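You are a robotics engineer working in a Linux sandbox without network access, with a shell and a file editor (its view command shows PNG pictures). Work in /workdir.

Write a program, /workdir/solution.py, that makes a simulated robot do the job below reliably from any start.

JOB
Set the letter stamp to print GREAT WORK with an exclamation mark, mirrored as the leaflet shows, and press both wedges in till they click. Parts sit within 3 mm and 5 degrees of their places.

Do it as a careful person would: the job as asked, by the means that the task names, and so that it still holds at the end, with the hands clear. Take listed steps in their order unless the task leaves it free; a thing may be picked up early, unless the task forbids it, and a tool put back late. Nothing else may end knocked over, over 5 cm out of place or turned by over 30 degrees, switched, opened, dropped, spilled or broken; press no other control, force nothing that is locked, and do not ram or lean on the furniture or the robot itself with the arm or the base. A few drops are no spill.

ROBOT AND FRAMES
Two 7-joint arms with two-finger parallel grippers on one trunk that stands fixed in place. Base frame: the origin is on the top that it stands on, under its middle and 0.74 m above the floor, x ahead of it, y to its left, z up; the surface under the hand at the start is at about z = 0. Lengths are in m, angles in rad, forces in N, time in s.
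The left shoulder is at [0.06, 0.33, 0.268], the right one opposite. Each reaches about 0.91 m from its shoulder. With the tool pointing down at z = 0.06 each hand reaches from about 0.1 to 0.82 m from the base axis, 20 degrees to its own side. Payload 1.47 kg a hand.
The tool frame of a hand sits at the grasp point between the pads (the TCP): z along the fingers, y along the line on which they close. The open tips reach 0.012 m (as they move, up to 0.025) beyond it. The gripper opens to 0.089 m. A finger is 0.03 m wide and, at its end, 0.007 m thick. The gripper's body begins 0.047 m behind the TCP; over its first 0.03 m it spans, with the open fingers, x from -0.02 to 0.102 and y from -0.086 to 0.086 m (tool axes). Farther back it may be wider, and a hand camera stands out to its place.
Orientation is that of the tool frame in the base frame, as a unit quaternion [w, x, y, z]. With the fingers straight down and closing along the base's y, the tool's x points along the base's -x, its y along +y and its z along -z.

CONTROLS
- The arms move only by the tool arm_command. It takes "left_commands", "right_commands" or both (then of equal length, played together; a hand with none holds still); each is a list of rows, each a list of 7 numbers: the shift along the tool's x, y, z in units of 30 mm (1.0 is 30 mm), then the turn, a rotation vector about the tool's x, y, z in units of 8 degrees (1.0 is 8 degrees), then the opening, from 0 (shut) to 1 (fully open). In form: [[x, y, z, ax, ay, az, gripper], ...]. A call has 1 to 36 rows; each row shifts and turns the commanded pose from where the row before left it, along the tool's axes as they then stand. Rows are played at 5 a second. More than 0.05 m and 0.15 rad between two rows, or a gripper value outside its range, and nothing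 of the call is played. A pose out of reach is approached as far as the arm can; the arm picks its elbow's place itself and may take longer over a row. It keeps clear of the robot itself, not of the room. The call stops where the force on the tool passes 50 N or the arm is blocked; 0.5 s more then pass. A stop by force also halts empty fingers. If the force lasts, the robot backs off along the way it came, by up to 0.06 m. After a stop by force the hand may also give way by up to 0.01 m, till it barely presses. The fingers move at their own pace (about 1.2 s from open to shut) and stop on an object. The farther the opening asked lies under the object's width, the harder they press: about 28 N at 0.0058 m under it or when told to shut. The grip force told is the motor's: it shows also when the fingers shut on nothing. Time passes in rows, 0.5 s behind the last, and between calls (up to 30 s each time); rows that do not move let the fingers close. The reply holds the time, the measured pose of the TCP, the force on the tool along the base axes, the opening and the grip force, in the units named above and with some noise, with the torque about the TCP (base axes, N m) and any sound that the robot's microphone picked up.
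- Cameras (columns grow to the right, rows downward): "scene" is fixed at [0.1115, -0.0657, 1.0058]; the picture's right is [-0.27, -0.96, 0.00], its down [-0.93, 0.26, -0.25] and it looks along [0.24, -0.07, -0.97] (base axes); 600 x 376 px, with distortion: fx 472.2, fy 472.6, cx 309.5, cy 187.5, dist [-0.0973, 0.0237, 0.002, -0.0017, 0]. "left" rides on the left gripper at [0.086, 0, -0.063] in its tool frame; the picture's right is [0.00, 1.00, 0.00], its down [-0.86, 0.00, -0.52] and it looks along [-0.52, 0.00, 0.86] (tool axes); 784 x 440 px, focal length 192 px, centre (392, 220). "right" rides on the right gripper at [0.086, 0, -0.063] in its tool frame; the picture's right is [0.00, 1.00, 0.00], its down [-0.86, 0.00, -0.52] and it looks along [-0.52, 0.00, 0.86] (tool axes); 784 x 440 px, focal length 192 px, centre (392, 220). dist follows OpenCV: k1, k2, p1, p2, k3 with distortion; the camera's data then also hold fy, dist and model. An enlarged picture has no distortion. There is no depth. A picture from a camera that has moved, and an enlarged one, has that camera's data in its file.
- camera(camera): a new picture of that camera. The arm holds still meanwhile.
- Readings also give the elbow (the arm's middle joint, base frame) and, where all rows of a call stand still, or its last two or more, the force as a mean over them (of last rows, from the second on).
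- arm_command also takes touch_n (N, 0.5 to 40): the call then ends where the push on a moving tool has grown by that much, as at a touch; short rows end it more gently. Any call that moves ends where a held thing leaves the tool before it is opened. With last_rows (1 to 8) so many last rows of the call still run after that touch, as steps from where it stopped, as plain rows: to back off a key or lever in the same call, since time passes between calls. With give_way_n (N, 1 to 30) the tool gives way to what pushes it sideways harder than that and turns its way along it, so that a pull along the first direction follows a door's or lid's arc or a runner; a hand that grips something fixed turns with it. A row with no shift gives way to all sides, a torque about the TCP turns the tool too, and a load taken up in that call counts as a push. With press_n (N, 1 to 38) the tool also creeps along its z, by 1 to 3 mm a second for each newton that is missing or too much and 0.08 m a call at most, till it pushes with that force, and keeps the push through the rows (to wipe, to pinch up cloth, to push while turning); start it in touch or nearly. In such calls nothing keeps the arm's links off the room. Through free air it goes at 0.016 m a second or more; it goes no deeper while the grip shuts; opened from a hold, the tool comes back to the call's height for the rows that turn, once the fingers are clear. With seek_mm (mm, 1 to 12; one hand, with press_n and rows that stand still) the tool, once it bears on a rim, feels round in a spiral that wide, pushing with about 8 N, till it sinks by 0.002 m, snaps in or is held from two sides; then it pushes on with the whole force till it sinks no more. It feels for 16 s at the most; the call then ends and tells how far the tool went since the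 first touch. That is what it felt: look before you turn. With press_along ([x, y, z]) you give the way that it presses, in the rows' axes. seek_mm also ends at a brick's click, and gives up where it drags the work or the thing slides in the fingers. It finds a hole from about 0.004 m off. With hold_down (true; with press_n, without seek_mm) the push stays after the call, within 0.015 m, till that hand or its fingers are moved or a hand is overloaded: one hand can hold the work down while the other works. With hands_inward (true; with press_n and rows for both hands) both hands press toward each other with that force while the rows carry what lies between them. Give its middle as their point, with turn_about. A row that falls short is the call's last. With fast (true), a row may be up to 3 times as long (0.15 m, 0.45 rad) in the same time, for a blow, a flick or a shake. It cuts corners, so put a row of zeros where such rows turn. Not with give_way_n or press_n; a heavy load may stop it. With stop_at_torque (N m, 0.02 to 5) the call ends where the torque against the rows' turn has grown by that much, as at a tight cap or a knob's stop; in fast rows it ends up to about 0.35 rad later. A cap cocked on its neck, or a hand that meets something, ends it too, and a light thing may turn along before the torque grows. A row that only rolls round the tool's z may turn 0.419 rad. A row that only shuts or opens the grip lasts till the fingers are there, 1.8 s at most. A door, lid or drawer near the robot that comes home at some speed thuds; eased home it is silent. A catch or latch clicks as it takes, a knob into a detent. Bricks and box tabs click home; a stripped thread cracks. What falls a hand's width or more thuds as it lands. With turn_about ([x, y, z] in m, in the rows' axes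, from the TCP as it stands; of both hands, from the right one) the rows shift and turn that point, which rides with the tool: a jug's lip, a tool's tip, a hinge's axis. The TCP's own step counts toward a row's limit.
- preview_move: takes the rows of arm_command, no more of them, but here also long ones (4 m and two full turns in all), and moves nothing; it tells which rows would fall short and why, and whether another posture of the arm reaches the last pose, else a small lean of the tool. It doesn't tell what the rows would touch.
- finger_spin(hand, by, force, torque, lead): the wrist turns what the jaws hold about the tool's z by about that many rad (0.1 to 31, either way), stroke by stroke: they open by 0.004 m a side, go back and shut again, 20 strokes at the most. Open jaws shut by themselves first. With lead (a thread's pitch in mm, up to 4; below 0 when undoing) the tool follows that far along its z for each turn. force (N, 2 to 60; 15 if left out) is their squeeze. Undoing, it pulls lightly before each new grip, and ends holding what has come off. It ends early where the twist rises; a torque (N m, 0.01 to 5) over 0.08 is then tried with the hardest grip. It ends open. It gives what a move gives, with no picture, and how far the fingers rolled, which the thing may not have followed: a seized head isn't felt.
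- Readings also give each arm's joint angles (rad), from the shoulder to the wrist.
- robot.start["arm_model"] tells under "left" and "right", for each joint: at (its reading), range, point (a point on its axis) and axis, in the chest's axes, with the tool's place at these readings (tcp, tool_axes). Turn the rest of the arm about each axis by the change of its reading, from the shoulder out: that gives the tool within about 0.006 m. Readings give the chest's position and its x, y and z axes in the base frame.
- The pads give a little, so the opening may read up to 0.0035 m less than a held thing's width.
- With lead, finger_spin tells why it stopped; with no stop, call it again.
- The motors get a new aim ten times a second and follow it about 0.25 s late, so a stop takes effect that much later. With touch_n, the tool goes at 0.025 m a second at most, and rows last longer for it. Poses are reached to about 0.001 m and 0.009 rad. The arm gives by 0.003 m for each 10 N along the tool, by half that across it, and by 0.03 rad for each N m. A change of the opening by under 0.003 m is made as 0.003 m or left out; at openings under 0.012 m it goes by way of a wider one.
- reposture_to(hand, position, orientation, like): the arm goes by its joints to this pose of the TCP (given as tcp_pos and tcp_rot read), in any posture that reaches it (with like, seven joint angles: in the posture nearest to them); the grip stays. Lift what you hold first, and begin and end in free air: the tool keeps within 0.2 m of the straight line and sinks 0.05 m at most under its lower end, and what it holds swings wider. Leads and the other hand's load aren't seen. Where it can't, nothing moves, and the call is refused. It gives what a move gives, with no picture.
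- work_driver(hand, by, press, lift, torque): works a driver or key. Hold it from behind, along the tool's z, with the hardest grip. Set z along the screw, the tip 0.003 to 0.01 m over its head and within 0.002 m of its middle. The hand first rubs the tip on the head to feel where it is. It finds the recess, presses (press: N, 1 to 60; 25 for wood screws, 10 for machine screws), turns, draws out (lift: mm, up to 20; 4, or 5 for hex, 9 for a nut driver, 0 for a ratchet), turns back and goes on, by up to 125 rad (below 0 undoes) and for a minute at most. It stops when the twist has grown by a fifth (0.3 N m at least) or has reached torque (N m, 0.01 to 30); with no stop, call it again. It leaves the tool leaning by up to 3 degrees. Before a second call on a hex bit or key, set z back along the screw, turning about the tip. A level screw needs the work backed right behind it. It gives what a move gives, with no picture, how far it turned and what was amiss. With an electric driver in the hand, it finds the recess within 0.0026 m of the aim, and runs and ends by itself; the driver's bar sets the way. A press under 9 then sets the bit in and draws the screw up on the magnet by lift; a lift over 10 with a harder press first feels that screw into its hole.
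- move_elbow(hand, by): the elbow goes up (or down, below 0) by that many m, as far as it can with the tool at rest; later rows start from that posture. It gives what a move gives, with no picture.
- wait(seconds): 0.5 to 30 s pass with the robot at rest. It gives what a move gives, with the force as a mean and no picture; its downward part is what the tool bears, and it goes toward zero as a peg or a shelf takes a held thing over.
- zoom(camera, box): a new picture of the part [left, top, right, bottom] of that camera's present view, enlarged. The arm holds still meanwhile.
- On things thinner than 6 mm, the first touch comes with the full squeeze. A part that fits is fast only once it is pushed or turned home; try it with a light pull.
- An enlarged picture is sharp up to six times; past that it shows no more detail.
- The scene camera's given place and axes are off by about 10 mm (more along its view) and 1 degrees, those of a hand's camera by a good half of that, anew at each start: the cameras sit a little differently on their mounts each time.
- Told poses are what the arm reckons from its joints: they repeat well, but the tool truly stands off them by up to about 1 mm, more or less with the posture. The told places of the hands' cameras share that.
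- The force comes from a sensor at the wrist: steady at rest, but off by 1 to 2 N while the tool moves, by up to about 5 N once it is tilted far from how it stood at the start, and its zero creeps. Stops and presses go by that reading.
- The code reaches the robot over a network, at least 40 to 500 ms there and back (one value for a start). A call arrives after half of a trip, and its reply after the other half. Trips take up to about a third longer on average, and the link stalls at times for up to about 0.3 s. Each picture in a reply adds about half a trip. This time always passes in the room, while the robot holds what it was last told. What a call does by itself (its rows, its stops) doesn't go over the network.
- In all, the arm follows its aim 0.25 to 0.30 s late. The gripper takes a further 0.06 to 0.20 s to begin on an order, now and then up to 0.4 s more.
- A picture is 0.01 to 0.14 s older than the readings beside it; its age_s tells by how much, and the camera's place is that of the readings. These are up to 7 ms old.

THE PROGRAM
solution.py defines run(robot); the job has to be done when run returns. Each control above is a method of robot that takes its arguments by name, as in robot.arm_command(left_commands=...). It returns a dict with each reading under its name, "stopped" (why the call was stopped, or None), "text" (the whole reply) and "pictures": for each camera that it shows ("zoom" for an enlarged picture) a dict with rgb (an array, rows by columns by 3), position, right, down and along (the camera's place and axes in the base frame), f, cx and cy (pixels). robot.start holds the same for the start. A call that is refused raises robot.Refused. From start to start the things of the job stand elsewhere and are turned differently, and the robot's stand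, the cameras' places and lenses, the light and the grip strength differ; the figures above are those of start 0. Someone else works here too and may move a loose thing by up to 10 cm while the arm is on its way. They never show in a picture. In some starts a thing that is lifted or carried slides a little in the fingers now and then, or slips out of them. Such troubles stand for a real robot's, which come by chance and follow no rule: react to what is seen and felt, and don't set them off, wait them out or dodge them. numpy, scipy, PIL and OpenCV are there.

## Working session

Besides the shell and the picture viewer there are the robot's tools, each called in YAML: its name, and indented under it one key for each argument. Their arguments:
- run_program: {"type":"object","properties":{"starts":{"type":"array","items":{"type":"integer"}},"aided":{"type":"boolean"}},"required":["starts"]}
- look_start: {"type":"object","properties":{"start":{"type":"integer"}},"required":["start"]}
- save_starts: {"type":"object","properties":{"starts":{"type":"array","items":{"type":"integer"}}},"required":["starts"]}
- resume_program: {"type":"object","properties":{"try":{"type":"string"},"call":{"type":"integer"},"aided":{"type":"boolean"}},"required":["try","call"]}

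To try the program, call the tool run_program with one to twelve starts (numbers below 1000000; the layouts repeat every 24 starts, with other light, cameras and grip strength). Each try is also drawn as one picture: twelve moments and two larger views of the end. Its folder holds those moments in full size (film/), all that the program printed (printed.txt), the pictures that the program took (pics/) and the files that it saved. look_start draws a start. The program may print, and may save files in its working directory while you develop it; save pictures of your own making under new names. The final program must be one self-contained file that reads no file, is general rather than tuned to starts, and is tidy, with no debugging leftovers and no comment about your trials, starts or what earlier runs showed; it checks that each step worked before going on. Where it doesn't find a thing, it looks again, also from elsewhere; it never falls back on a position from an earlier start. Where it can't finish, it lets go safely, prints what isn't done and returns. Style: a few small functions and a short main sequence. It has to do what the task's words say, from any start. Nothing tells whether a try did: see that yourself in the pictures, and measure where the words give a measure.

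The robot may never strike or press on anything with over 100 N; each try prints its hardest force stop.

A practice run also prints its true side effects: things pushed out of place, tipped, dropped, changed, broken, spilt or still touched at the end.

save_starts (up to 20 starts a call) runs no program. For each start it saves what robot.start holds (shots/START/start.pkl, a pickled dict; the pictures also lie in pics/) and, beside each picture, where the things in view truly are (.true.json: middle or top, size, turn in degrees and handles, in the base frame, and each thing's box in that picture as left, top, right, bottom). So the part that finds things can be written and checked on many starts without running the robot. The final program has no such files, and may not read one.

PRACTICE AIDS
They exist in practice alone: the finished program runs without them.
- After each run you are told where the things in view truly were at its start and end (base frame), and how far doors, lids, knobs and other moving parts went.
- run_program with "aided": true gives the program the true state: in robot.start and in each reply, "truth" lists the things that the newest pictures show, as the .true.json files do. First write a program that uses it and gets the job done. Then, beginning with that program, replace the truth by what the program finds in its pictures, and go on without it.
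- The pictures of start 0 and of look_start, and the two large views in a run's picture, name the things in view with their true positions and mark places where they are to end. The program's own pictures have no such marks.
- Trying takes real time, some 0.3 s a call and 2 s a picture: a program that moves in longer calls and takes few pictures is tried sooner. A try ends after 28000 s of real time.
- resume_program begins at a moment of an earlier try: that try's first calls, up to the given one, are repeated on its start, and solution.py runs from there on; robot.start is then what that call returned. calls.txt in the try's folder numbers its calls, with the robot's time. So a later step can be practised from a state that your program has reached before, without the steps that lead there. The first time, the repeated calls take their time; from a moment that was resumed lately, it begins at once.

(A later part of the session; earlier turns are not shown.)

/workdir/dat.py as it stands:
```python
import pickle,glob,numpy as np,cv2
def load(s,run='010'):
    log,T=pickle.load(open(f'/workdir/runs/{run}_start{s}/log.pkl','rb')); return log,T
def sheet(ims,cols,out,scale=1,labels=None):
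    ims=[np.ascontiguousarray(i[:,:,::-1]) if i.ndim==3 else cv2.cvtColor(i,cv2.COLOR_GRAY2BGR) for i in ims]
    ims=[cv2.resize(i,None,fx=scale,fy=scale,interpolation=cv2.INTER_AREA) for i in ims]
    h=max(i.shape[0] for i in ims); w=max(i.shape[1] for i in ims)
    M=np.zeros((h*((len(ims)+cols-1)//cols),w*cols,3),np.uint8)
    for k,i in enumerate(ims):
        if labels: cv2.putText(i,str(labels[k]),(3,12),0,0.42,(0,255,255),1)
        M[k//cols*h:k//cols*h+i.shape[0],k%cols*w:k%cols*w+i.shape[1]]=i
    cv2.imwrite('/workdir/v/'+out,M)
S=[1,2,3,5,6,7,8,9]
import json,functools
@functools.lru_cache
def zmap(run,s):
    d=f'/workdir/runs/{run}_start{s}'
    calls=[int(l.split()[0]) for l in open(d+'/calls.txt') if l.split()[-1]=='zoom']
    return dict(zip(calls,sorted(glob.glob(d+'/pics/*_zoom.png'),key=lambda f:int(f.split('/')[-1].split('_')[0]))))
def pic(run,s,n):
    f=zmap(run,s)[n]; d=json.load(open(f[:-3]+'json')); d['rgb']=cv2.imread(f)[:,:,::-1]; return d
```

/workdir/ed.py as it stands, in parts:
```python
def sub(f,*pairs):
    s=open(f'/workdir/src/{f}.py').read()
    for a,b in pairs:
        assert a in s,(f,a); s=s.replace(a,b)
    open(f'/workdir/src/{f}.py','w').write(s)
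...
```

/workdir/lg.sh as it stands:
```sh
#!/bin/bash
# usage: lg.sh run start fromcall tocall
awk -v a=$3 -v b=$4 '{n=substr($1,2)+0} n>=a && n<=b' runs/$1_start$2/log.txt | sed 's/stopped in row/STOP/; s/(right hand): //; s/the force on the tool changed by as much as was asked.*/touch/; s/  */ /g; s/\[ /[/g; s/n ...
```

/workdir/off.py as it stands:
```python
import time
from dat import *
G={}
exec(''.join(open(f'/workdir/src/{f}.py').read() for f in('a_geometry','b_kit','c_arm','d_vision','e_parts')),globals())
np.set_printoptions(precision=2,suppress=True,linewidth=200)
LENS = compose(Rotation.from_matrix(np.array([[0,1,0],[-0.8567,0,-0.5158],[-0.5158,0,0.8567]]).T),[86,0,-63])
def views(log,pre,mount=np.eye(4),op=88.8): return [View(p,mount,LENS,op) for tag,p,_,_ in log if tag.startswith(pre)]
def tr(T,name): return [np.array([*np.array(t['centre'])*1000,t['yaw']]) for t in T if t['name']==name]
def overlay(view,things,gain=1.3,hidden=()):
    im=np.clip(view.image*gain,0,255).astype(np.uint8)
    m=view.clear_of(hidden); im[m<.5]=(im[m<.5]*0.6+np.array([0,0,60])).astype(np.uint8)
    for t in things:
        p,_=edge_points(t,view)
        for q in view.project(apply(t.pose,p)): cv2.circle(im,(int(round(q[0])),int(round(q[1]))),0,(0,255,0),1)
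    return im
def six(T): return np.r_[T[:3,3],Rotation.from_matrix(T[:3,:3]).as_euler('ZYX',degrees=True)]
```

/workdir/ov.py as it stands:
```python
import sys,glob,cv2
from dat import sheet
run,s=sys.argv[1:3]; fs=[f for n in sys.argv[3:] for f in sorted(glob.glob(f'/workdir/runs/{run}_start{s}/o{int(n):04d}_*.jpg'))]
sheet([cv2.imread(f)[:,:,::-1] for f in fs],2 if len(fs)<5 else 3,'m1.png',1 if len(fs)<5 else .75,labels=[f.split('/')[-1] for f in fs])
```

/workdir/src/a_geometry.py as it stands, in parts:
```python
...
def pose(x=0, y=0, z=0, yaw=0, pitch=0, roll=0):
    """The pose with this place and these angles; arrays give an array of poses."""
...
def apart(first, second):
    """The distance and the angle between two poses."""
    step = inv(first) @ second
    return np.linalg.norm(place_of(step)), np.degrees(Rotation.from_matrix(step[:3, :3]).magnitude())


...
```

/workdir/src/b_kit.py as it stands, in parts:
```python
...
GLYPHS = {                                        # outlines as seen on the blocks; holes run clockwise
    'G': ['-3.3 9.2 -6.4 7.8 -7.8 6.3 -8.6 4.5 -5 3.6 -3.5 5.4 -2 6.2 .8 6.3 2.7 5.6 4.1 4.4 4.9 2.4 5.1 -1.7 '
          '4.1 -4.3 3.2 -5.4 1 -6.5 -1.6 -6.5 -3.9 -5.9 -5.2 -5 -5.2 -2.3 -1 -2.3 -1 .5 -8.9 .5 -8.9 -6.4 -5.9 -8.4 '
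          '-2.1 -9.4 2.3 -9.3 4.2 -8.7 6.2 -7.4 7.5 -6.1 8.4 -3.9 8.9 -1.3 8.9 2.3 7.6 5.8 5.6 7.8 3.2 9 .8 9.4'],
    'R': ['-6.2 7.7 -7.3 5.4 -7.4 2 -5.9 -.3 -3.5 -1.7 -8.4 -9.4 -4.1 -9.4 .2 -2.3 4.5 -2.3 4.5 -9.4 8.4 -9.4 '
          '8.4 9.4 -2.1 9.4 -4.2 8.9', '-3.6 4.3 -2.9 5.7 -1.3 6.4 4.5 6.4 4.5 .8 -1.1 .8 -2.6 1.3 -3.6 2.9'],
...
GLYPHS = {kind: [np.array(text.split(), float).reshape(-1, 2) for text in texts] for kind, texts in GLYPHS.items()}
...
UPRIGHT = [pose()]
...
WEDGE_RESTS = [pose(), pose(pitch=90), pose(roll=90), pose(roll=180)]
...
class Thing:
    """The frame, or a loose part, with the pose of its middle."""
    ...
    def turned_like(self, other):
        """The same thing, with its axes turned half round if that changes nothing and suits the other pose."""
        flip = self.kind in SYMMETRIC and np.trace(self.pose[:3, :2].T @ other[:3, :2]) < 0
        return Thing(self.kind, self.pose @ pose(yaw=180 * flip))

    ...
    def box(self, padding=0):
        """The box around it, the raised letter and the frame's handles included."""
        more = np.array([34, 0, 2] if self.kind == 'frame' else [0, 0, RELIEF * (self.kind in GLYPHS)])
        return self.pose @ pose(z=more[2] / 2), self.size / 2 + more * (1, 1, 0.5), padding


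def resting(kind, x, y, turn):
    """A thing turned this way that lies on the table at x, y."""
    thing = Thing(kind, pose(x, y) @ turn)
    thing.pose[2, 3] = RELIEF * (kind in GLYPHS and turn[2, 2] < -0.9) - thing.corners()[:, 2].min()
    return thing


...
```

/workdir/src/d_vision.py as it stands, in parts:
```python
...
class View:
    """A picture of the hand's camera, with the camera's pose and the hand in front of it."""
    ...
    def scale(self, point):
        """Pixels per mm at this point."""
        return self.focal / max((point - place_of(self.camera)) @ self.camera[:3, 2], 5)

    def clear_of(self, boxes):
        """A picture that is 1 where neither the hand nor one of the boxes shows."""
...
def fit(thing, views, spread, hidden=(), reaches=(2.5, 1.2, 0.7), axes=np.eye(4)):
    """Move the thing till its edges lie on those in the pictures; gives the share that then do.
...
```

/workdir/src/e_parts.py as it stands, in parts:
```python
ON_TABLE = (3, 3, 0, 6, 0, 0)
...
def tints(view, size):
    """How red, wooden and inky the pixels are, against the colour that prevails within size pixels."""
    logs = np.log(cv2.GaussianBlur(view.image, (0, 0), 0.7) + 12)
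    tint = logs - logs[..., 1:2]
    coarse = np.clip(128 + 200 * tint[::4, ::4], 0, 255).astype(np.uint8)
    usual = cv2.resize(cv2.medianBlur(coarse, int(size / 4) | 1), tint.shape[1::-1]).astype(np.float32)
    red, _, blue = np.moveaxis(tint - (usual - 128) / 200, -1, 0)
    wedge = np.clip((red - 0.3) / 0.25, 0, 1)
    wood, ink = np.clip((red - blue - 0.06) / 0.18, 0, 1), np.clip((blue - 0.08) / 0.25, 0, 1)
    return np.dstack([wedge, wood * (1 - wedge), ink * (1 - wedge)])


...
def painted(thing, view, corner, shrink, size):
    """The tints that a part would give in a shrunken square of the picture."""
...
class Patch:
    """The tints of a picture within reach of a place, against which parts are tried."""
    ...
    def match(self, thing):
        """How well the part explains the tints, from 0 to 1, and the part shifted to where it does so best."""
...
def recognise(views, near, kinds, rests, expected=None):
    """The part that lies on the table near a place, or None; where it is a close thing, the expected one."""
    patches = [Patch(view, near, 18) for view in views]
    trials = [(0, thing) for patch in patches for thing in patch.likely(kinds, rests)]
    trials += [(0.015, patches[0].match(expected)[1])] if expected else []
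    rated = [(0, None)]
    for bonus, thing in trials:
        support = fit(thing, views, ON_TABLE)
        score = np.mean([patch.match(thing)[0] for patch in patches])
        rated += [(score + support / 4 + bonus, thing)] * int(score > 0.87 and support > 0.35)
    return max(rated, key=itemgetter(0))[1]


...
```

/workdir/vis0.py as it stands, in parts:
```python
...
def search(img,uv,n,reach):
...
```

View /workdir/v/m1.png

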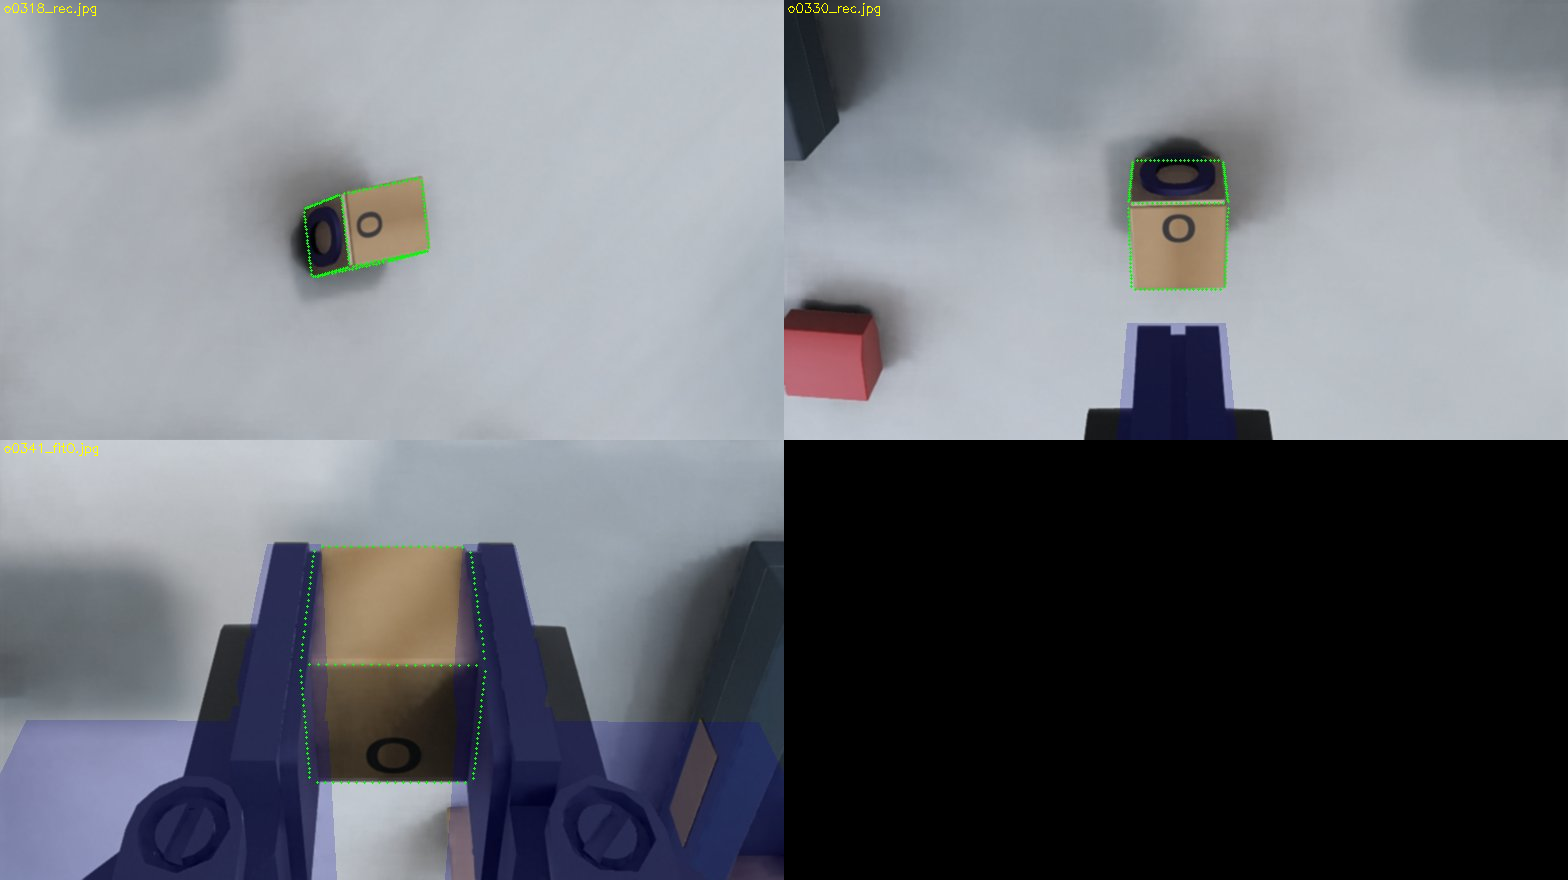

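```bash
cd /workdir && python3 - <<'E'
import re,glob,numpy as np
for s in range(2,12):
    L=open(f'runs/012_start{s}/log.txt').read().split('\n'); st=None
    for l in L:
        m=re.search(r'>> (\w+)',l)
        if m: st=m.group(1)
        m=re.search(r'\[(\d+) t\d+\] best_fit (\S+) (\d+) .*moved \[([^\]]*)\] q([\d.]+)',l)
        if m and st in('set_in_frame','put_down') and m.group(2)!='frame':
            v=np.array(m.group(4).split(),float)
            if m.group(2)=='bar' and m.group(3)=='7': continue
            if np.abs(v[:3]).max()>1.6 or np.abs(v[3:]).max()>2 or float(m.group(5))<.6: print(s,st,m.group(1),m.group(2),m.group(3),v,m.group(5))
E
python3 - <<'E'
import sys; sys.path.insert(0,'/workdir')
import glob,cv2
from dat import sheet
fs=[sorted(glob.glob(f'/workdir/runs/012_start{s}/o{n:04d}_*.jpg'))[0] for s,n in ((2,411),(6,396),(9,88),(9,363),(10,288),(11,70))]
sheet([cv2.imread(f)[:,:,::-1] for f in fs],3,'m1.png',.6,labels=[f[18:] for f in fs])
E
```

```text
2 set_in_frame 264 O 1 [ 0.52 -0.25 -1.72  0.08  0.01  0.11] 0.83
4 set_in_frame 246 W 1 [ 0.94  0.06 -0.66 -0.01 -0.01 -0.02] 0.45
4 set_in_frame 246 W 60 [ 0.32  0.08 -3.14  0.05  1.03 -0.05] 0.77
4 set_in_frame 328 K 1 [ 0.81  0.18 -1.86 -0.14  0.38 -0.13] 0.51
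4 set_in_frame 328 K 60 [-0.86  0.24 -4.12  0.08 -0.12  0.02] 0.84
6 set_in_frame 62 bar 1 [ 1.96 -0.11  0.17 -0.01 -1.06 -0.02] 0.72
7 set_in_frame 57 bar 1 [ 0.39 -0.03  0.59  0.02 -0.14  0.  ] 0.41
7 set_in_frame 171 T 1 [ 1.08  0.08 -1.68 -0.06  0.55 -0.04] 0.57
7 set_in_frame 171 T 60 [-0.26  0.04 -3.62 -0.24 -0.8  -0.19] 0.84
8 put_down 57 bar 1 [ 0.22  0.16 -0.04  0.23  0.19 -0.09] 0.56
8 put_down 57 bar 60 [ 1.54  0.14 -3.77  0.2  -0.13 -0.07] 0.80
8 set_in_frame 144 E 1 [ 1.12 -0.05 -2.08  0.02  0.39 -0.01] 0.89
8 set_in_frame 167 A 1 [-0.3  -0.05 -2.09  0.07 -0.48  0.01] 0.88
8 put_down 256 R 1 [ 0.    0.48 -0.55 -0.02  0.    0.28] 0.57
8 put_down 256 R 60 [-0.01 -1.61 -1.9  -0.1  -0.23  5.65] 0.77
9 set_in_frame 244 O 1 [ 0.58 -0.26 -2.37  0.11 -0.18  0.1 ] 0.76
10 put_down 341 O 1 [ 0.62  0.    0.1  -0.04 -1.15  0.07] 0.49
10 put_down 341 O 60 [ 2.5   0.01 -2.25 -0.01 -1.8   0.03] 0.74
11 set_in_frame 57 bar 1 [ 1.2   0.27  0.17  0.43 -1.03 -0.08] 0.57
```

View /workdir/v/m1.png

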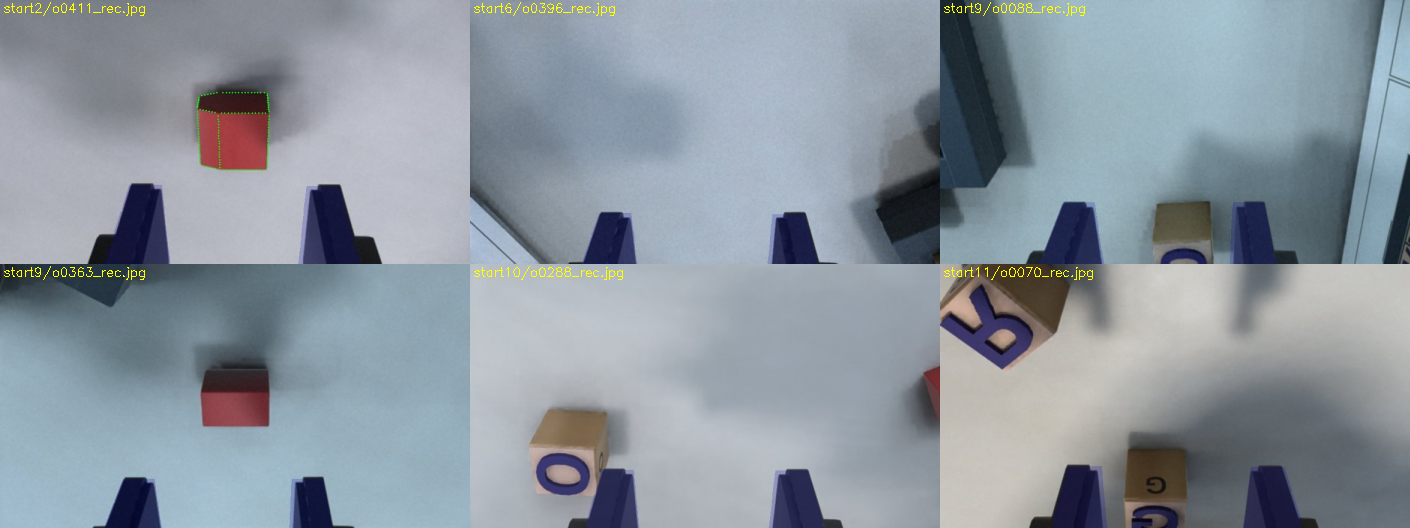

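```bash
cd /workdir && f() { ./lg.sh 012 $1 $2 $3 200 | grep -v "repo\|plan 1 \|leaflet\|plan 24\|told-aim"; }; f 9 352 367 | grep -v "arm_ [12] "; echo; f 8 248 316 | grep "best_fit\|recog\|>>\|TROUBLE\|plan\|STOP"
```

```text
[352 t592] arm_ 15 [228. 0.6 84. -59.71 -68.24] w23.5 F [0.7 -0.6 0.2] M [0.06 0.05 -0.06] 
[353 t594] arm_ 5 [228.1 0.6 38.4 -59.43 -68.09] w23.5 F [0.5 -0.4 0.1] M [0.04 0.04 -0.05] 
[354 t596] arm_ 6 {'touch_n': 4} [227.6 0.4 26.6 -59.64 -68.23] w23.5 F [0.2 -0.7 1.1] M [0.04 0.02 -0.01] STOP 6 touch
[357 t601] arm_ 3 [227.8 0.3 76.5 -59.66 -68.13] w39.5 F [0.6 -0.4 -0.1] M [-0.01 0.01 -0.07] 
[359 t605] arm_ 13 [318.7 -150.3 280.8 -88.38 -0. ] w39.5 F [0.4 0.1 0.5] M [-0.03 0.05 -0.01] 
[361 t607] plan 2 0.1s [235.29 -12.97 40.6 -59.96 0. ] [291.76 -104.32]
[361 t607] >> pick wedge
[362 t610] arm_ 6 [236. -13.2 90.8 -59.75 0.16] w36.4 F [0.4 -0.3 0.1] M [0.04 0.05 -0.01] 
[363 t610] recognise [239.95 -21.03 11.7 ] None 
[363 t610] TROUBLE in pick the wedge is not where it was
[365 t614] arm_ 7 [320.6 -150.4 280.2 -86.19 0.07] w36.4 F [0.2 0. -0.1] M [0. 0.03 -0.03] 
[366 t615] plan 0 0.0s None 
[366 t615] >> fetch wedge
[367 t615] plan 36 0.2s [482.47 -356.68 30.71 -24.78 22. ] [374.16 -218.89]
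[367 t615] >> pick wedge

[248 t378] plan 2 0.0s None 
[248 t378] >> fetch R
[249 t378] plan 36 0.1s [125.08 -214.7 31. 112.7 35. ] [255.03 -171.57]
[249 t378] >> pick R
[251 t385] recognise [130.59 -227.87 12.5 ] ('R', ([129.56, -226.23, 12.5 , 22.21, 0. , 0. ])) TRUE letter r block [130. -227. 14.] yaw 22.0 tilt 0
[255 t392] >> put_down
[256 t392] best_fit R 1 [129.04 -225.79 62.68 22.2 0.04 0.25] moved [0. 0.48 -0.55 -0.02 0. 0.28] q0.57 TRUE letter r block [130. -227. 64.] yaw 22.0 tilt 0
[256 t392] best_fit R 60 [129.81 -227.74 61.33 22.13 -0.19 5.63] moved [-0.01 -1.61 -1.9 -0.1 -0.23 5.65] q0.77 TRUE letter r block [130. -227. 64.] yaw 22.0 tilt 0
[257 t392] plan 1152 0.2s [189.05 15.33 31.52 60. 40.81] [145.79 -136.9 ]
[266 t409] plan 2 0.1s [174.56 3.19 40.6 -30.23 -0. ] [271.52 -98.94]
[266 t409] >> pick R
[268 t412] recognise [179.57 0.27 12.5 ] ('R', ([180.14, -1.28, 12.5 , -30.48, 0. , -0. ])) TRUE letter r block [179. 0. 14.] yaw -30.0 tilt 0
[272 t419] arm_ 3 [175.2 1.7 90.8 -30.27 0.03] w0.0 F [0.1 0.1 0.2] M [0.01 0.01 0. ] STOP 3 the held thing left the tool; the commanded pose is now the measured one
[273 t420] TROUBLE in pick the R slipped out
[279 t427] recognise [205.42 32.23 15. ] None 
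[279 t427] recognise [205.42 32.23 15. ] ('R', ([199.74, 34.37, 11.7 , 147.41, 0. , 90. ])) TRUE letter r block [199. 36. 12.] yaw -32.0 tilt 90
[291 t445] recognise [199.74 34.37 11.7 ] ('R', ([199.51, 34.49, 11.7 , -30.57, 0. , -90. ])) TRUE letter r block [199. 36. 12.] yaw -32.0 tilt 90
[294 t452] plan 0 0.0s None 
[294 t452] >> fetch R
[295 t452] plan 36 0.1s [205.27 44.24 30.71 59.43 22. ] [281.76 -85.25]
[295 t452] >> pick R
[297 t455] recognise [199.51 34.49 11.7 ] ('R', ([199.85, 36.33, 11.7 , -32.05, 0. , -90. ])) TRUE letter r block [199. 36. 12.] yaw -32.0 tilt 90
[301 t463] >> put_down
[302 t463] best_fit R 1 [200.53 35.71 61.55 -32.11 -0.05 -91.14] moved [0. 0.73 -0.13 -0.03 0.03 -1.02] q0.70 TRUE letter r block [200. 36. 63.] yaw -32.0 tilt 90
[304 t463] plan 1152 0.2s [180. 9.16 23.89 90. -69.14] [345. 45.93]
[312 t483] plan 2 0.1s [174.09 29.5 40.6 0.1 0. ] [271.36 -90.17]
[312 t483] >> pick R
[314 t486] recognise [179.89 29.51 12.5 ] ('R', ([164.2 , 29.07, 12.5 , -14.43, 0. , 0. ])) TRUE letter r block [163. 30. 14.] yaw -14.0 tilt 0
[314 t486] TROUBLE in pick the R lies otherwise than expected
```

```bash
cd /workdir && grep "recognise.*wedge" runs/012_start9/log.txt | sed 's/array//g; s/  */ /g' | cut -c1-190 | tail -9; ./lg.sh 012 9 348 357 200 | grep -v "plan\|>>"; python3 ov.py 012 9 349 350 363
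```

```text
[26 t53] recognise [235.44 -13.17 15. ] ('wedge', ([231.23, -9.66, 6.7 , -25.66, 90. , 0. ])) TRUE locking wedge [232. -9. 7.] yaw 154.0 tilt 90
[29 t53] recognise [ 468.46 -349.69 15. ] ('wedge', ([ 470.37, -351.09, 6.7 , -24.78, 90. , 0. ])) TRUE locking wedge [ 471. -352. 7.] yaw 155.0 tilt 90
[345 t578] recognise [231.23 -9.66 6.7 ] ('wedge', ([232.79, -10.23, 6.7 , -25.32, 90. , 0. ])) TRUE locking wedge [232. -9. 7.] yaw 154.0 tilt 90
[369 t620] recognise [ 470.37 -351.09 6.7 ] ('wedge', ([ 471.36, -353.1 , 6.7 , -24.55, 90. , 0. ])) TRUE locking wedge [ 471. -352. 7.] yaw 155.0 tilt 90
[386 t652] recognise [ 450.48 -320.42 11.7 ] ('wedge', ([ 451.27, -320.52, 11.7 , 30.29, 0. , 0. ])) TRUE locking wedge [ 451. -321. 12.] yaw -150.0 tilt 0
[413 t695] recognise [239.03 -20.96 15. ] ('wedge', ([239.44, -21.77, 11.7 , 119.99, 0. , 0. ])) TRUE locking wedge [240. -20. 12.] yaw 120.0 tilt 0
[417 t703] recognise [239.44 -21.77 11.7 ] ('wedge', ([238.6 , -19.17, 11.7 , 121.13, 0. , 0. ])) TRUE locking wedge [240. -20. 12.] yaw 120.0 tilt 0
[348 t584] arm_ 2 [245. -15.9 31.2 -25.52 21.86] w23.5 F [0.3 -0.2 0.6] M [0.01 0.02 -0.01] 
[349 t586] arm_ 3 [245.2 -16.6 81. -25.52 21.86] w23.5 F [0.1 -0.2 0.3] M [0. 0. -0.01] 
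[350 t586] best_fit wedge 1 [233.91 -10.54 56.45 143.08 89.87 168.36] moved [0.21 -0. 0.63 0.03 0.11 -0.03] q0.86 TRUE locking wedge [232. -9. 57.] yaw 126.0 tilt 90
[352 t592] arm_ 15 [228. 0.6 84. -59.71 -68.24] w23.5 F [0.7 -0.6 0.2] M [0.06 0.05 -0.06] 
[353 t594] arm_ 5 [228.1 0.6 38.4 -59.43 -68.09] w23.5 F [0.5 -0.4 0.1] M [0.04 0.04 -0.05] 
[354 t596] arm_ 6 {'touch_n': 4} [227.6 0.4 26.6 -59.64 -68.23] w23.5 F [0.2 -0.7 1.1] M [0.04 0.02 -0.01] STOP 6 touch
[355 t598] arm_ 2 [227.6 0.4 26.6 -59.64 -68.23] w23.5 F [0.3 -0.6 0.5] M [0.05 0.02 -0.01] 
[356 t599] arm_ 2 [227.6 0.4 26.5 -59.64 -68.23] w39.5 F [0.2 -0.6 0.2] M [0.05 0.03 -0.01] 
[357 t601] arm_ 3 [227.8 0.3 76.5 -59.66 -68.13] w39.5 F [0.6 -0.4 -0.1] M [-0.01 0.01 -0.07] 
```

View /workdir/v/m1.png

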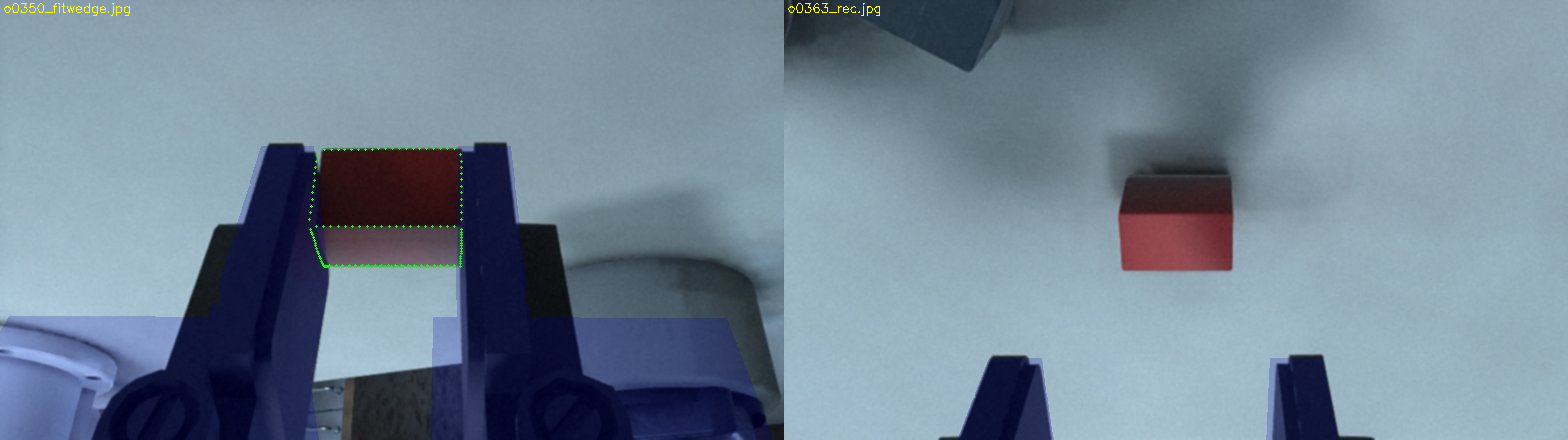

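```bash
cd /workdir && cat > recdata.py <<'E'
import re,pickle
from off import *
def cases(run,starts):
    out=[]
    for s in starts:
        mount=pickle.load(open(f'/workdir/runs/{run}_start{s}/state00.pkl','rb'))['mount']; w=88.8; stage=None
        for l in open(f'/workdir/runs/{run}_start{s}/log.txt'):
            m=re.search(r' w([\d.]+) F',l)
            if m: w=float(m.group(1))
            m=re.search(r'>> pick (\S+)',l)
            if m: stage=m.group(1)
            m=re.match(r'\[(\d+) t\d+\] recognise \[([^\]]*)\] (.*)',l)
            if m:
                n=int(m.group(1)); near=np.array(m.group(2).split(),float)
                r=re.match(r"\('(\S+)', array\(\[([^\]]*)\]",m.group(3))
                th=r and Thing(r.group(1),pose(*np.array(r.group(2).split(','),float)))
                out.append(dict(run=run,s=s,n=n,near=near,thing=th,w=w,mount=mount,stage=stage)); stage=None
    return out
def view_of(c): return View(pic(c['run'],c['s'],c['n']),c['mount'],LENS,c['w'])
E
cat > t20.py <<'E'
from recdata import *
C=cases('012',range(2,12))
fix={(4,365):resting('wedge',275.3,117.3,pose(yaw=-163.5)@pose(pitch=90)),(9,363):resting('wedge',239.5,-20.5,pose(yaw=120))}
px={'wedge':[],'wood':[],'ink':[],'table':[]}
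for c in C:
    th=fix.get((c['s'],c['n']),c['thing'])
    if th is None: continue
    v=view_of(c); size=90*v.scale(th.place)
    logs = np.log(cv2.GaussianBlur(v.image, (0, 0), 0.7) + 12); tint = logs - logs[..., 1:2]
    coarse = np.clip(128 + 200 * tint[::4, ::4], 0, 255).astype(np.uint8)
    usual = cv2.resize(cv2.medianBlur(coarse, int(size / 4) | 1), tint.shape[1::-1]).astype(np.float32)
    rb=(tint-(usual-128)/200)[...,[0,2]]
    P=painted(th,v,np.zeros(2),1,784)[:440]; m=v.clear_of([])>.5
    er=lambda a,k=5: cv2.erode(a.astype(np.uint8),np.ones((k,k)))>0
    px['wedge'].append(rb[er(P[...,0]>.5)&m][::7]); px['wood'].append(rb[er(P[...,1]>.5)&m][::7]); px['ink'].append(rb[er(P[...,2]>.5,3)&m][::3])
    d=lambda k: cv2.dilate((P.sum(2)>0).astype(np.uint8),np.ones((k,k)))>0
    px['table'].append(rb[d(50)&~d(9)&m][::20])
ims=[]
for k,v in px.items():
    v=np.concatenate(v); H,_,_=np.histogram2d(v[:,1],v[:,0],bins=(180,200),range=((-.8,1),(-.5,1.5)))
    im=cv2.resize((np.log1p(H)/np.log1p(H.max())*255).astype(np.uint8),None,fx=2,fy=2,interpolation=0); im=cv2.cvtColor(im,8)
    for x in np.arange(-.4,1.5,.2): cv2.line(im,(int((x+.5)*200),0),(int((x+.5)*200),360),(255,0,0) if abs(x)<.01 else (0,0,110))
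    for y in np.arange(-.8,1,.2): cv2.line(im,(0,int((y+.8)*200)),(400,int((y+.8)*200)),(255,0,0) if abs(y)<.01 else (0,0,110))
    ims.append(im)
sheet(ims,4,'m1.png',1,labels=list(px)); print(len(C))
E
python3 t20.py
```

```text
406
```

View /workdir/v/m1.png

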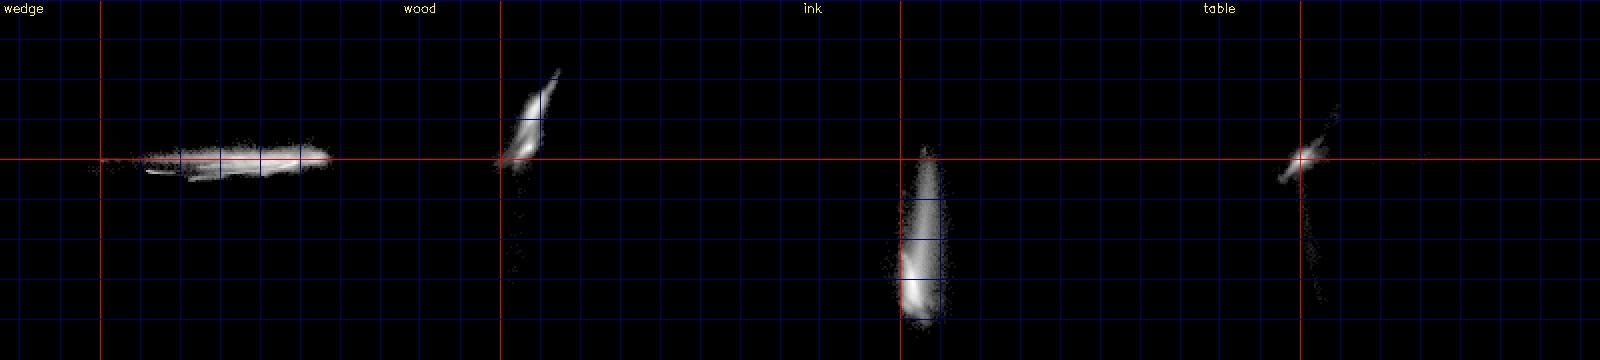

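```bash
cd /workdir && cat ed.py && python3 - <<'E'
from ed import *
sub('e_parts',("wedge = np.clip((red - 0.3) / 0.25, 0, 1)","wedge = np.clip((red - 0.3 * np.abs(blue) - 0.16) / 0.1, 0, 1)"))
E
cat > t21.py <<'E'
from recdata import *
import sys
C=cases('012',range(2,12))
fix={(4,365):resting('wedge',275.3,117.3,pose(yaw=-163.5)@pose(pitch=90)),(4,420):resting('wedge',275.3,117.3,pose(yaw=-163.5)@pose(pitch=90)),(9,363):resting('wedge',239.5,-20.5,pose(yaw=120))}
def rate(v,near,kinds,rests):
    p=Patch(v,near,18)
    found = [max((p.match(resting(kind, *near[:2], pose(yaw=yaw) @ rest)) for yaw in range(quarter, quarter + 90, 9)), key=itemgetter(0)) for kind, rest, quarter in product(kinds, rests, range(0, 360, 90))]
    out=[]
    for s0,t in sorted(found,key=itemgetter(0))[-6:]:
        q=fit(t,[v],ON_TABLE); out.append((p.match(t)[0],q,s0,t))
    return sorted(out,key=lambda r:-(r[0]+r[1]/4))
R=[]
for c in C[int(sys.argv[1])::2]:
    th=fix.get((c['s'],c['n']),c['thing']); v=view_of(c)
    if c['s']==4 and c['n']>430 or c['s']==7 and c['n']>230: continue
    w=rate(v,c['near'],['wedge'],WEDGE_RESTS); u=rate(v,c['near'],GLYPHS,UPRIGHT) if th is None or th.kind!='wedge' else None
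    R.append((c,th,w,u))
pickle.dump([(c['s'],c['n'],c['stage'],th and (th.kind,th.pose),[(a,b,s0,t.kind,t.pose) for a,b,s0,t in w],u and [(a,b,s0,t.kind,t.pose) for a,b,s0,t in u]) for c,th,w,u in R],open(f'r21_{sys.argv[1]}.pkl','wb'))
E
export OMP_NUM_THREADS=1; (python3 t21.py 0 & python3 t21.py 1; wait)
cat > t22.py <<'E'
from off import *
R=pickle.load(open('r21_0.pkl','rb'))+pickle.load(open('r21_1.pkl','rb'))
pc=lambda v: np.percentile(np.array(v),[0,2,10,50,90,100],axis=0).T
W=[r for r in R if r[3] and r[3][0]=='wedge']; print('wedge true',len(W)); print(pc([r[4][0][:3] for r in W]))
for r in W:
    a=Thing('wedge',r[3][1]); b=Thing('wedge',r[4][0][4]).turned_like(a.pose); d=apart(a.pose,b.pose)
    if d[0]>2 or d[1]>5 or r[4][0][0]<.92 or r[4][0][1]<.5: print('  ',r[:3],np.array(r[4][0][:3]),np.array(d))
print('wedge false'); print(pc([r[4][0][:3] for r in R if not(r[3] and r[3][0]=='wedge')]))
U=[r for r in R if r[3] and r[3][0]!='wedge' and r[3][1][2,2]>.9]; print('upright true',len(U)); print(pc([r[5][0][:3] for r in U]))
print('margin to other kind',pc([r[5][0][0]+r[5][0][1]/4-max([x[0]+x[1]/4 for x in r[5] if x[3]!=r[5][0][3]] or [0]) for r in U]))
for r in U:
    if r[5][0][3]!=r[3][0]: print('  wrong',r[:3],r[3][0],r[5][0][:4])
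print('upright false')
for r in R:
    if r[5] and (r[3] is None or r[3][1][2,2]<.9): print('  ',r[:3],r[3] and r[3][0],np.array(r[5][0][:3]),r[5][0][3])
E
python3 t22.py
```

```text
def sub(f,*pairs):
    s=open(f'/workdir/src/{f}.py').read()
    for a,b in pairs:
        assert a in s,(f,a); s=s.replace(a,b)
    open(f'/workdir/src/{f}.py','w').write(s)
def between(f,a,b,new):
    s=open(f'/workdir/src/{f}.py').read(); i=s.index(a); j=s.index(b,i) if b else len(s)
    open(f'/workdir/src/{f}.py','w').write(s[:i]+new+s[j:])
wedge true 60
[[0.95 0.97 0.98 0.99 1.   1.  ]
 [0.56 0.6  0.64 0.73 0.8  0.88]
 [0.94 0.97 0.98 0.99 0.99 1.  ]]
   (2, 39, None) [0.99 0.7  0.99] [ 0.17 89.94]
wedge false
[[0.   0.   0.   0.   0.   0.98]
 [0.   0.03 0.08 0.19 0.32 0.72]
 [0.   0.   0.   0.   0.   0.98]]
upright true 230
[[0.9  0.95 0.96 0.97 0.98 0.99]
 [0.56 0.6  0.67 0.77 0.85 0.9 ]
 [0.8  0.89 0.94 0.96 0.97 0.98]]
margin to other kind [0.04 0.06 0.08 0.17 0.27 0.38]
upright false
   (3, 39, None) None [0.62 0.11 0.62] !
   (4, 37, None) None [0.65 0.11 0.65] !
   (4, 39, None) None [0.65 0.12 0.25] A
   (4, 430, 'wedge') None [0.04 0.17 0.04] !
   (5, 35, None) None [0.19 0.2  0.2 ] !
   (5, 257, None) None [0.62 0.34 0.62] T
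   (5, 269, None) T [0.6  0.34 0.61] !
   (6, 35, None) None [0.65 0.13 0.65] !
   (6, 37, None) None [0.11 0.1  0.11] !
   (6, 39, None) None [0.09 0.07 0.09] !
   (6, 43, None) None [0.62 0.11 0.57] T
   (6, 396, 'wedge') None [0.   0.15 0.  ] !
   (7, 33, None) None [0.52 0.22 0.36] E
   (7, 39, None) None [0.62 0.17 0.63] !
   (7, 200, None) W [0.6  0.22 0.62] !
   (7, 218, 'W') W [0.64 0.26 0.64] !
   (7, 229, None) W [0.59 0.37 0.6 ] T
   (8, 35, None) None [0.64 0.09 0.64] !
   (8, 37, None) None [0.41 0.03 0.4 ] !
   (8, 41, None) None [0.62 0.12 0.63] !
   (8, 279, None) R [0.71 0.43 0.7 ] T
   (8, 297, 'R') R [0.72 0.21 0.46] R
   (9, 37, None) None [0.07 0.05 0.05] !
   (9, 88, 'G') None [0.78 0.12 0.25] !
   (10, 33, None) None [0.09 0.12 0.09] !
   (10, 297, None) None [0.63 0.12 0.63] !
   (10, 315, None) None [0.63 0.16 0.63] !
   (10, 318, None) O [0.59 0.37 0.58] !
   (10, 336, 'O') O [0.69 0.22 0.69] !
   (11, 76, None) None [0.66 0.11 0.67] !
   (2, 35, None) None [0.67 0.12 0.66] !
   (3, 32, None) None [0.66 0.16 0.66] !
   (4, 38, None) None [0.54 0.49 0.54] !
   (4, 42, None) None [0.64 0.09 0.64] !
   (5, 257, None) T [0.62 0.34 0.62] T
   (5, 275, 'T') T [0.58 0.35 0.57] !
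   (6, 36, None) None [0.76 0.13 0.54] !
   (6, 38, None) None [0.08 0.08 0.08] !
   (7, 200, None) None [0.6  0.22 0.62] !
   (7, 212, None) W [0.67 0.29 0.66] T
   (7, 229, None) None [0.59 0.37 0.6 ] T
   (8, 36, None) None [0.57 0.34 0.57] !
   (8, 38, None) None [0.18 0.1  0.18] !
   (8, 279, None) None [0.71 0.43 0.7 ] T
   (8, 291, None) R [0.68 0.54 0.7 ] T
   (9, 34, None) None [0.64 0.1  0.64] !
   (9, 38, None) None [0.09 0.06 0.09] !
   (9, 42, None) None [0.65 0.1  0.65] !
   (10, 36, None) None [0.63 0.13 0.63] !
   (10, 288, 'O') None [0.48 0.06 0.04] W
   (10, 297, None) None [0.63 0.12 0.63] !
   (10, 315, None) None [0.63 0.16 0.63] !
   (10, 318, None) None [0.59 0.37 0.58] !
   (10, 330, None) O [0.6  0.41 0.62] T
   (11, 34, None) None [0.66 0.11 0.66] !
   (11, 40, None) None [0.02 0.   0.02] !
   (11, 70, 'G') None [0.94 0.18 0.35] !
   (11, 76, None) None [0.66 0.11 0.67] !
```

```bash
cd /workdir && python3 - <<'E'
from ed import *
sub('e_parts',("* int(score > 0.87 and support > 0.35)","* int(score > 0.75 and score + support / 2 > 1.08)"))
from dat import *
import re
ims=[];lab=[]
for s in (3,6,9):
    L=open(f'runs/012_start{s}/log.txt').read()
    n=int(re.search(r'\[(\d+) t\d+\] best_fit bar 25',L).group(1)); ims.append(pic('012',s,n)['rgb']); lab.append((s,n))
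for s in (3,6,9):
    ns=sorted(zmap('012',s)); ims.append(pic('012',s,ns[3])['rgb']); lab.append((s,ns[3]))
for s,n in ((3,39),(4,38),(6,36)): ims.append(pic('012',s,n)['rgb']); lab.append((s,n))
sheet(ims,3,'m1.png',.66,lab)
E
```

```text
(no output)
```

View /workdir/v/m1.png

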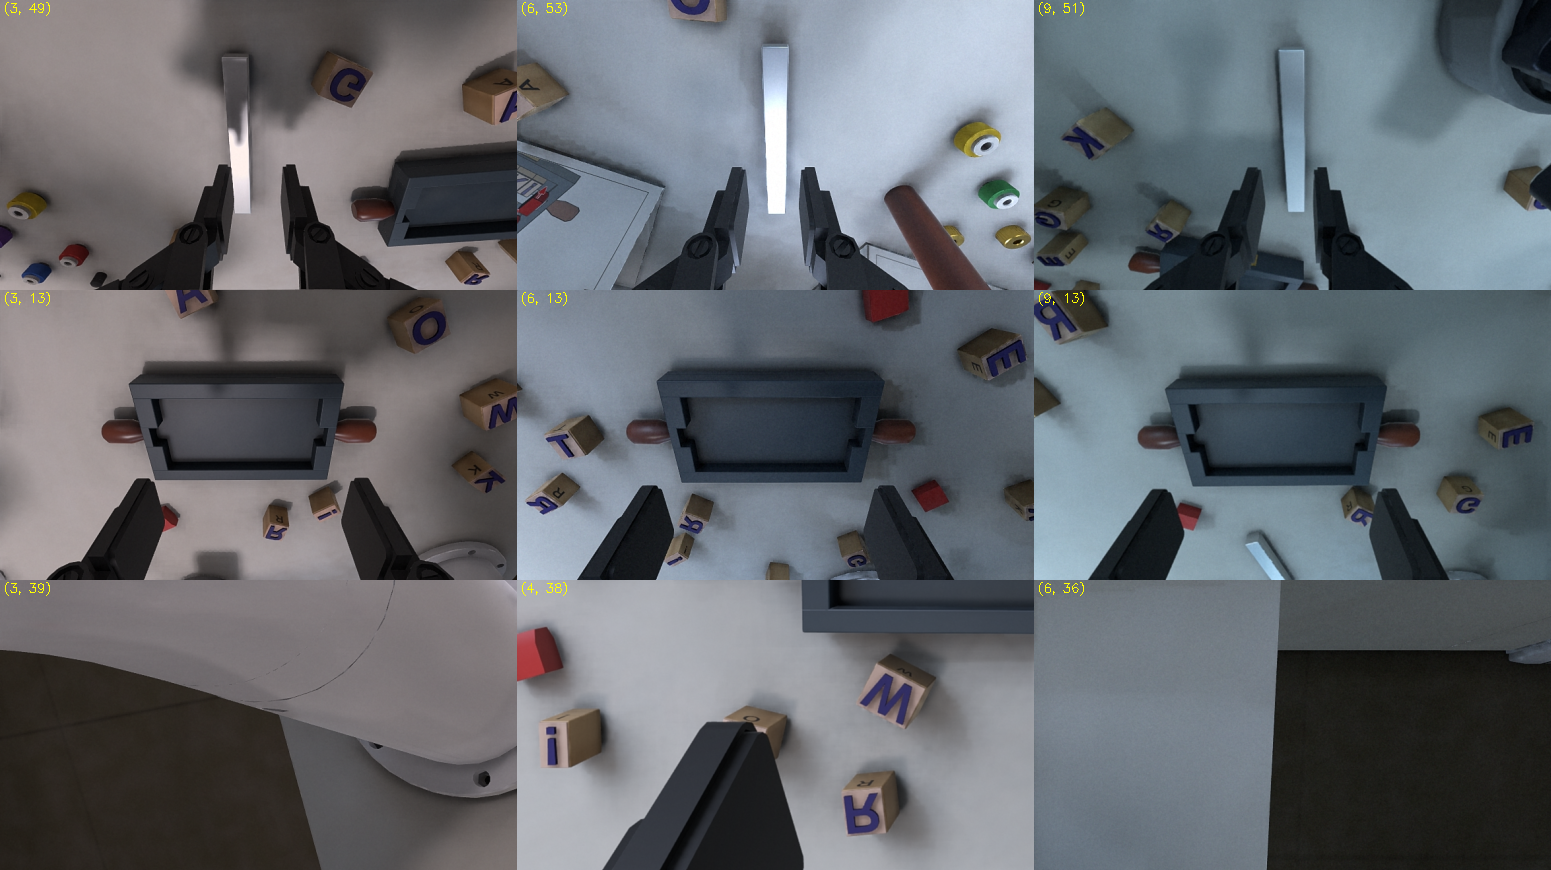

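```bash
cd /workdir && cat > t23.py <<'E'
from off import *
import re
ims=[]
def colour_mask(view,hidden):
    logs = np.log(view.image + 12); tint = logs - logs[..., 1:2]
    red,_,blue=np.moveaxis(tint-np.median(tint[view.clear_of(hidden)>0],0),-1,0)
    return red,blue
for s in (3,4,6,9,10,11):
    st=pickle.load(open(f'runs/012_start{s}/state00.pkl','rb')); fr=Thing('frame',st['frame'])
    L=open(f'runs/012_start{s}/log.txt').read()
    n=[int(x) for x in re.findall(r'\[(\d+) t\d+\] best_fit frame',L)][-1]
    for k,w in ((sorted(zmap('012',s))[4],88.8),(n,24)):
        v=View(pic('012',s,k),st['mount'],LENS,w); red,blue=colour_mask(v,[fr.box(3)])
        im=np.clip(v.image*200/np.percentile(v.image,97),0,255).astype(np.uint8)
        a=np.dstack([np.clip(128+400*red,0,255),np.clip(128+400*(red+0.5*blue),0,255),np.clip(128+400*(red+.0*blue),0,255)])
        m=np.dstack([np.clip(128+600*red,0,255)]*3).astype(np.uint8); m[red>0.09]=(255,0,0); m[(red+blue>0.25)&(red<=.09)]=(0,0,255)
        ims+=[im[40:400,100:684],m[40:400,100:684]]
sheet(ims,4,'m1.png',.6)
E
python3 t23.py
```

```text
(no output)
```

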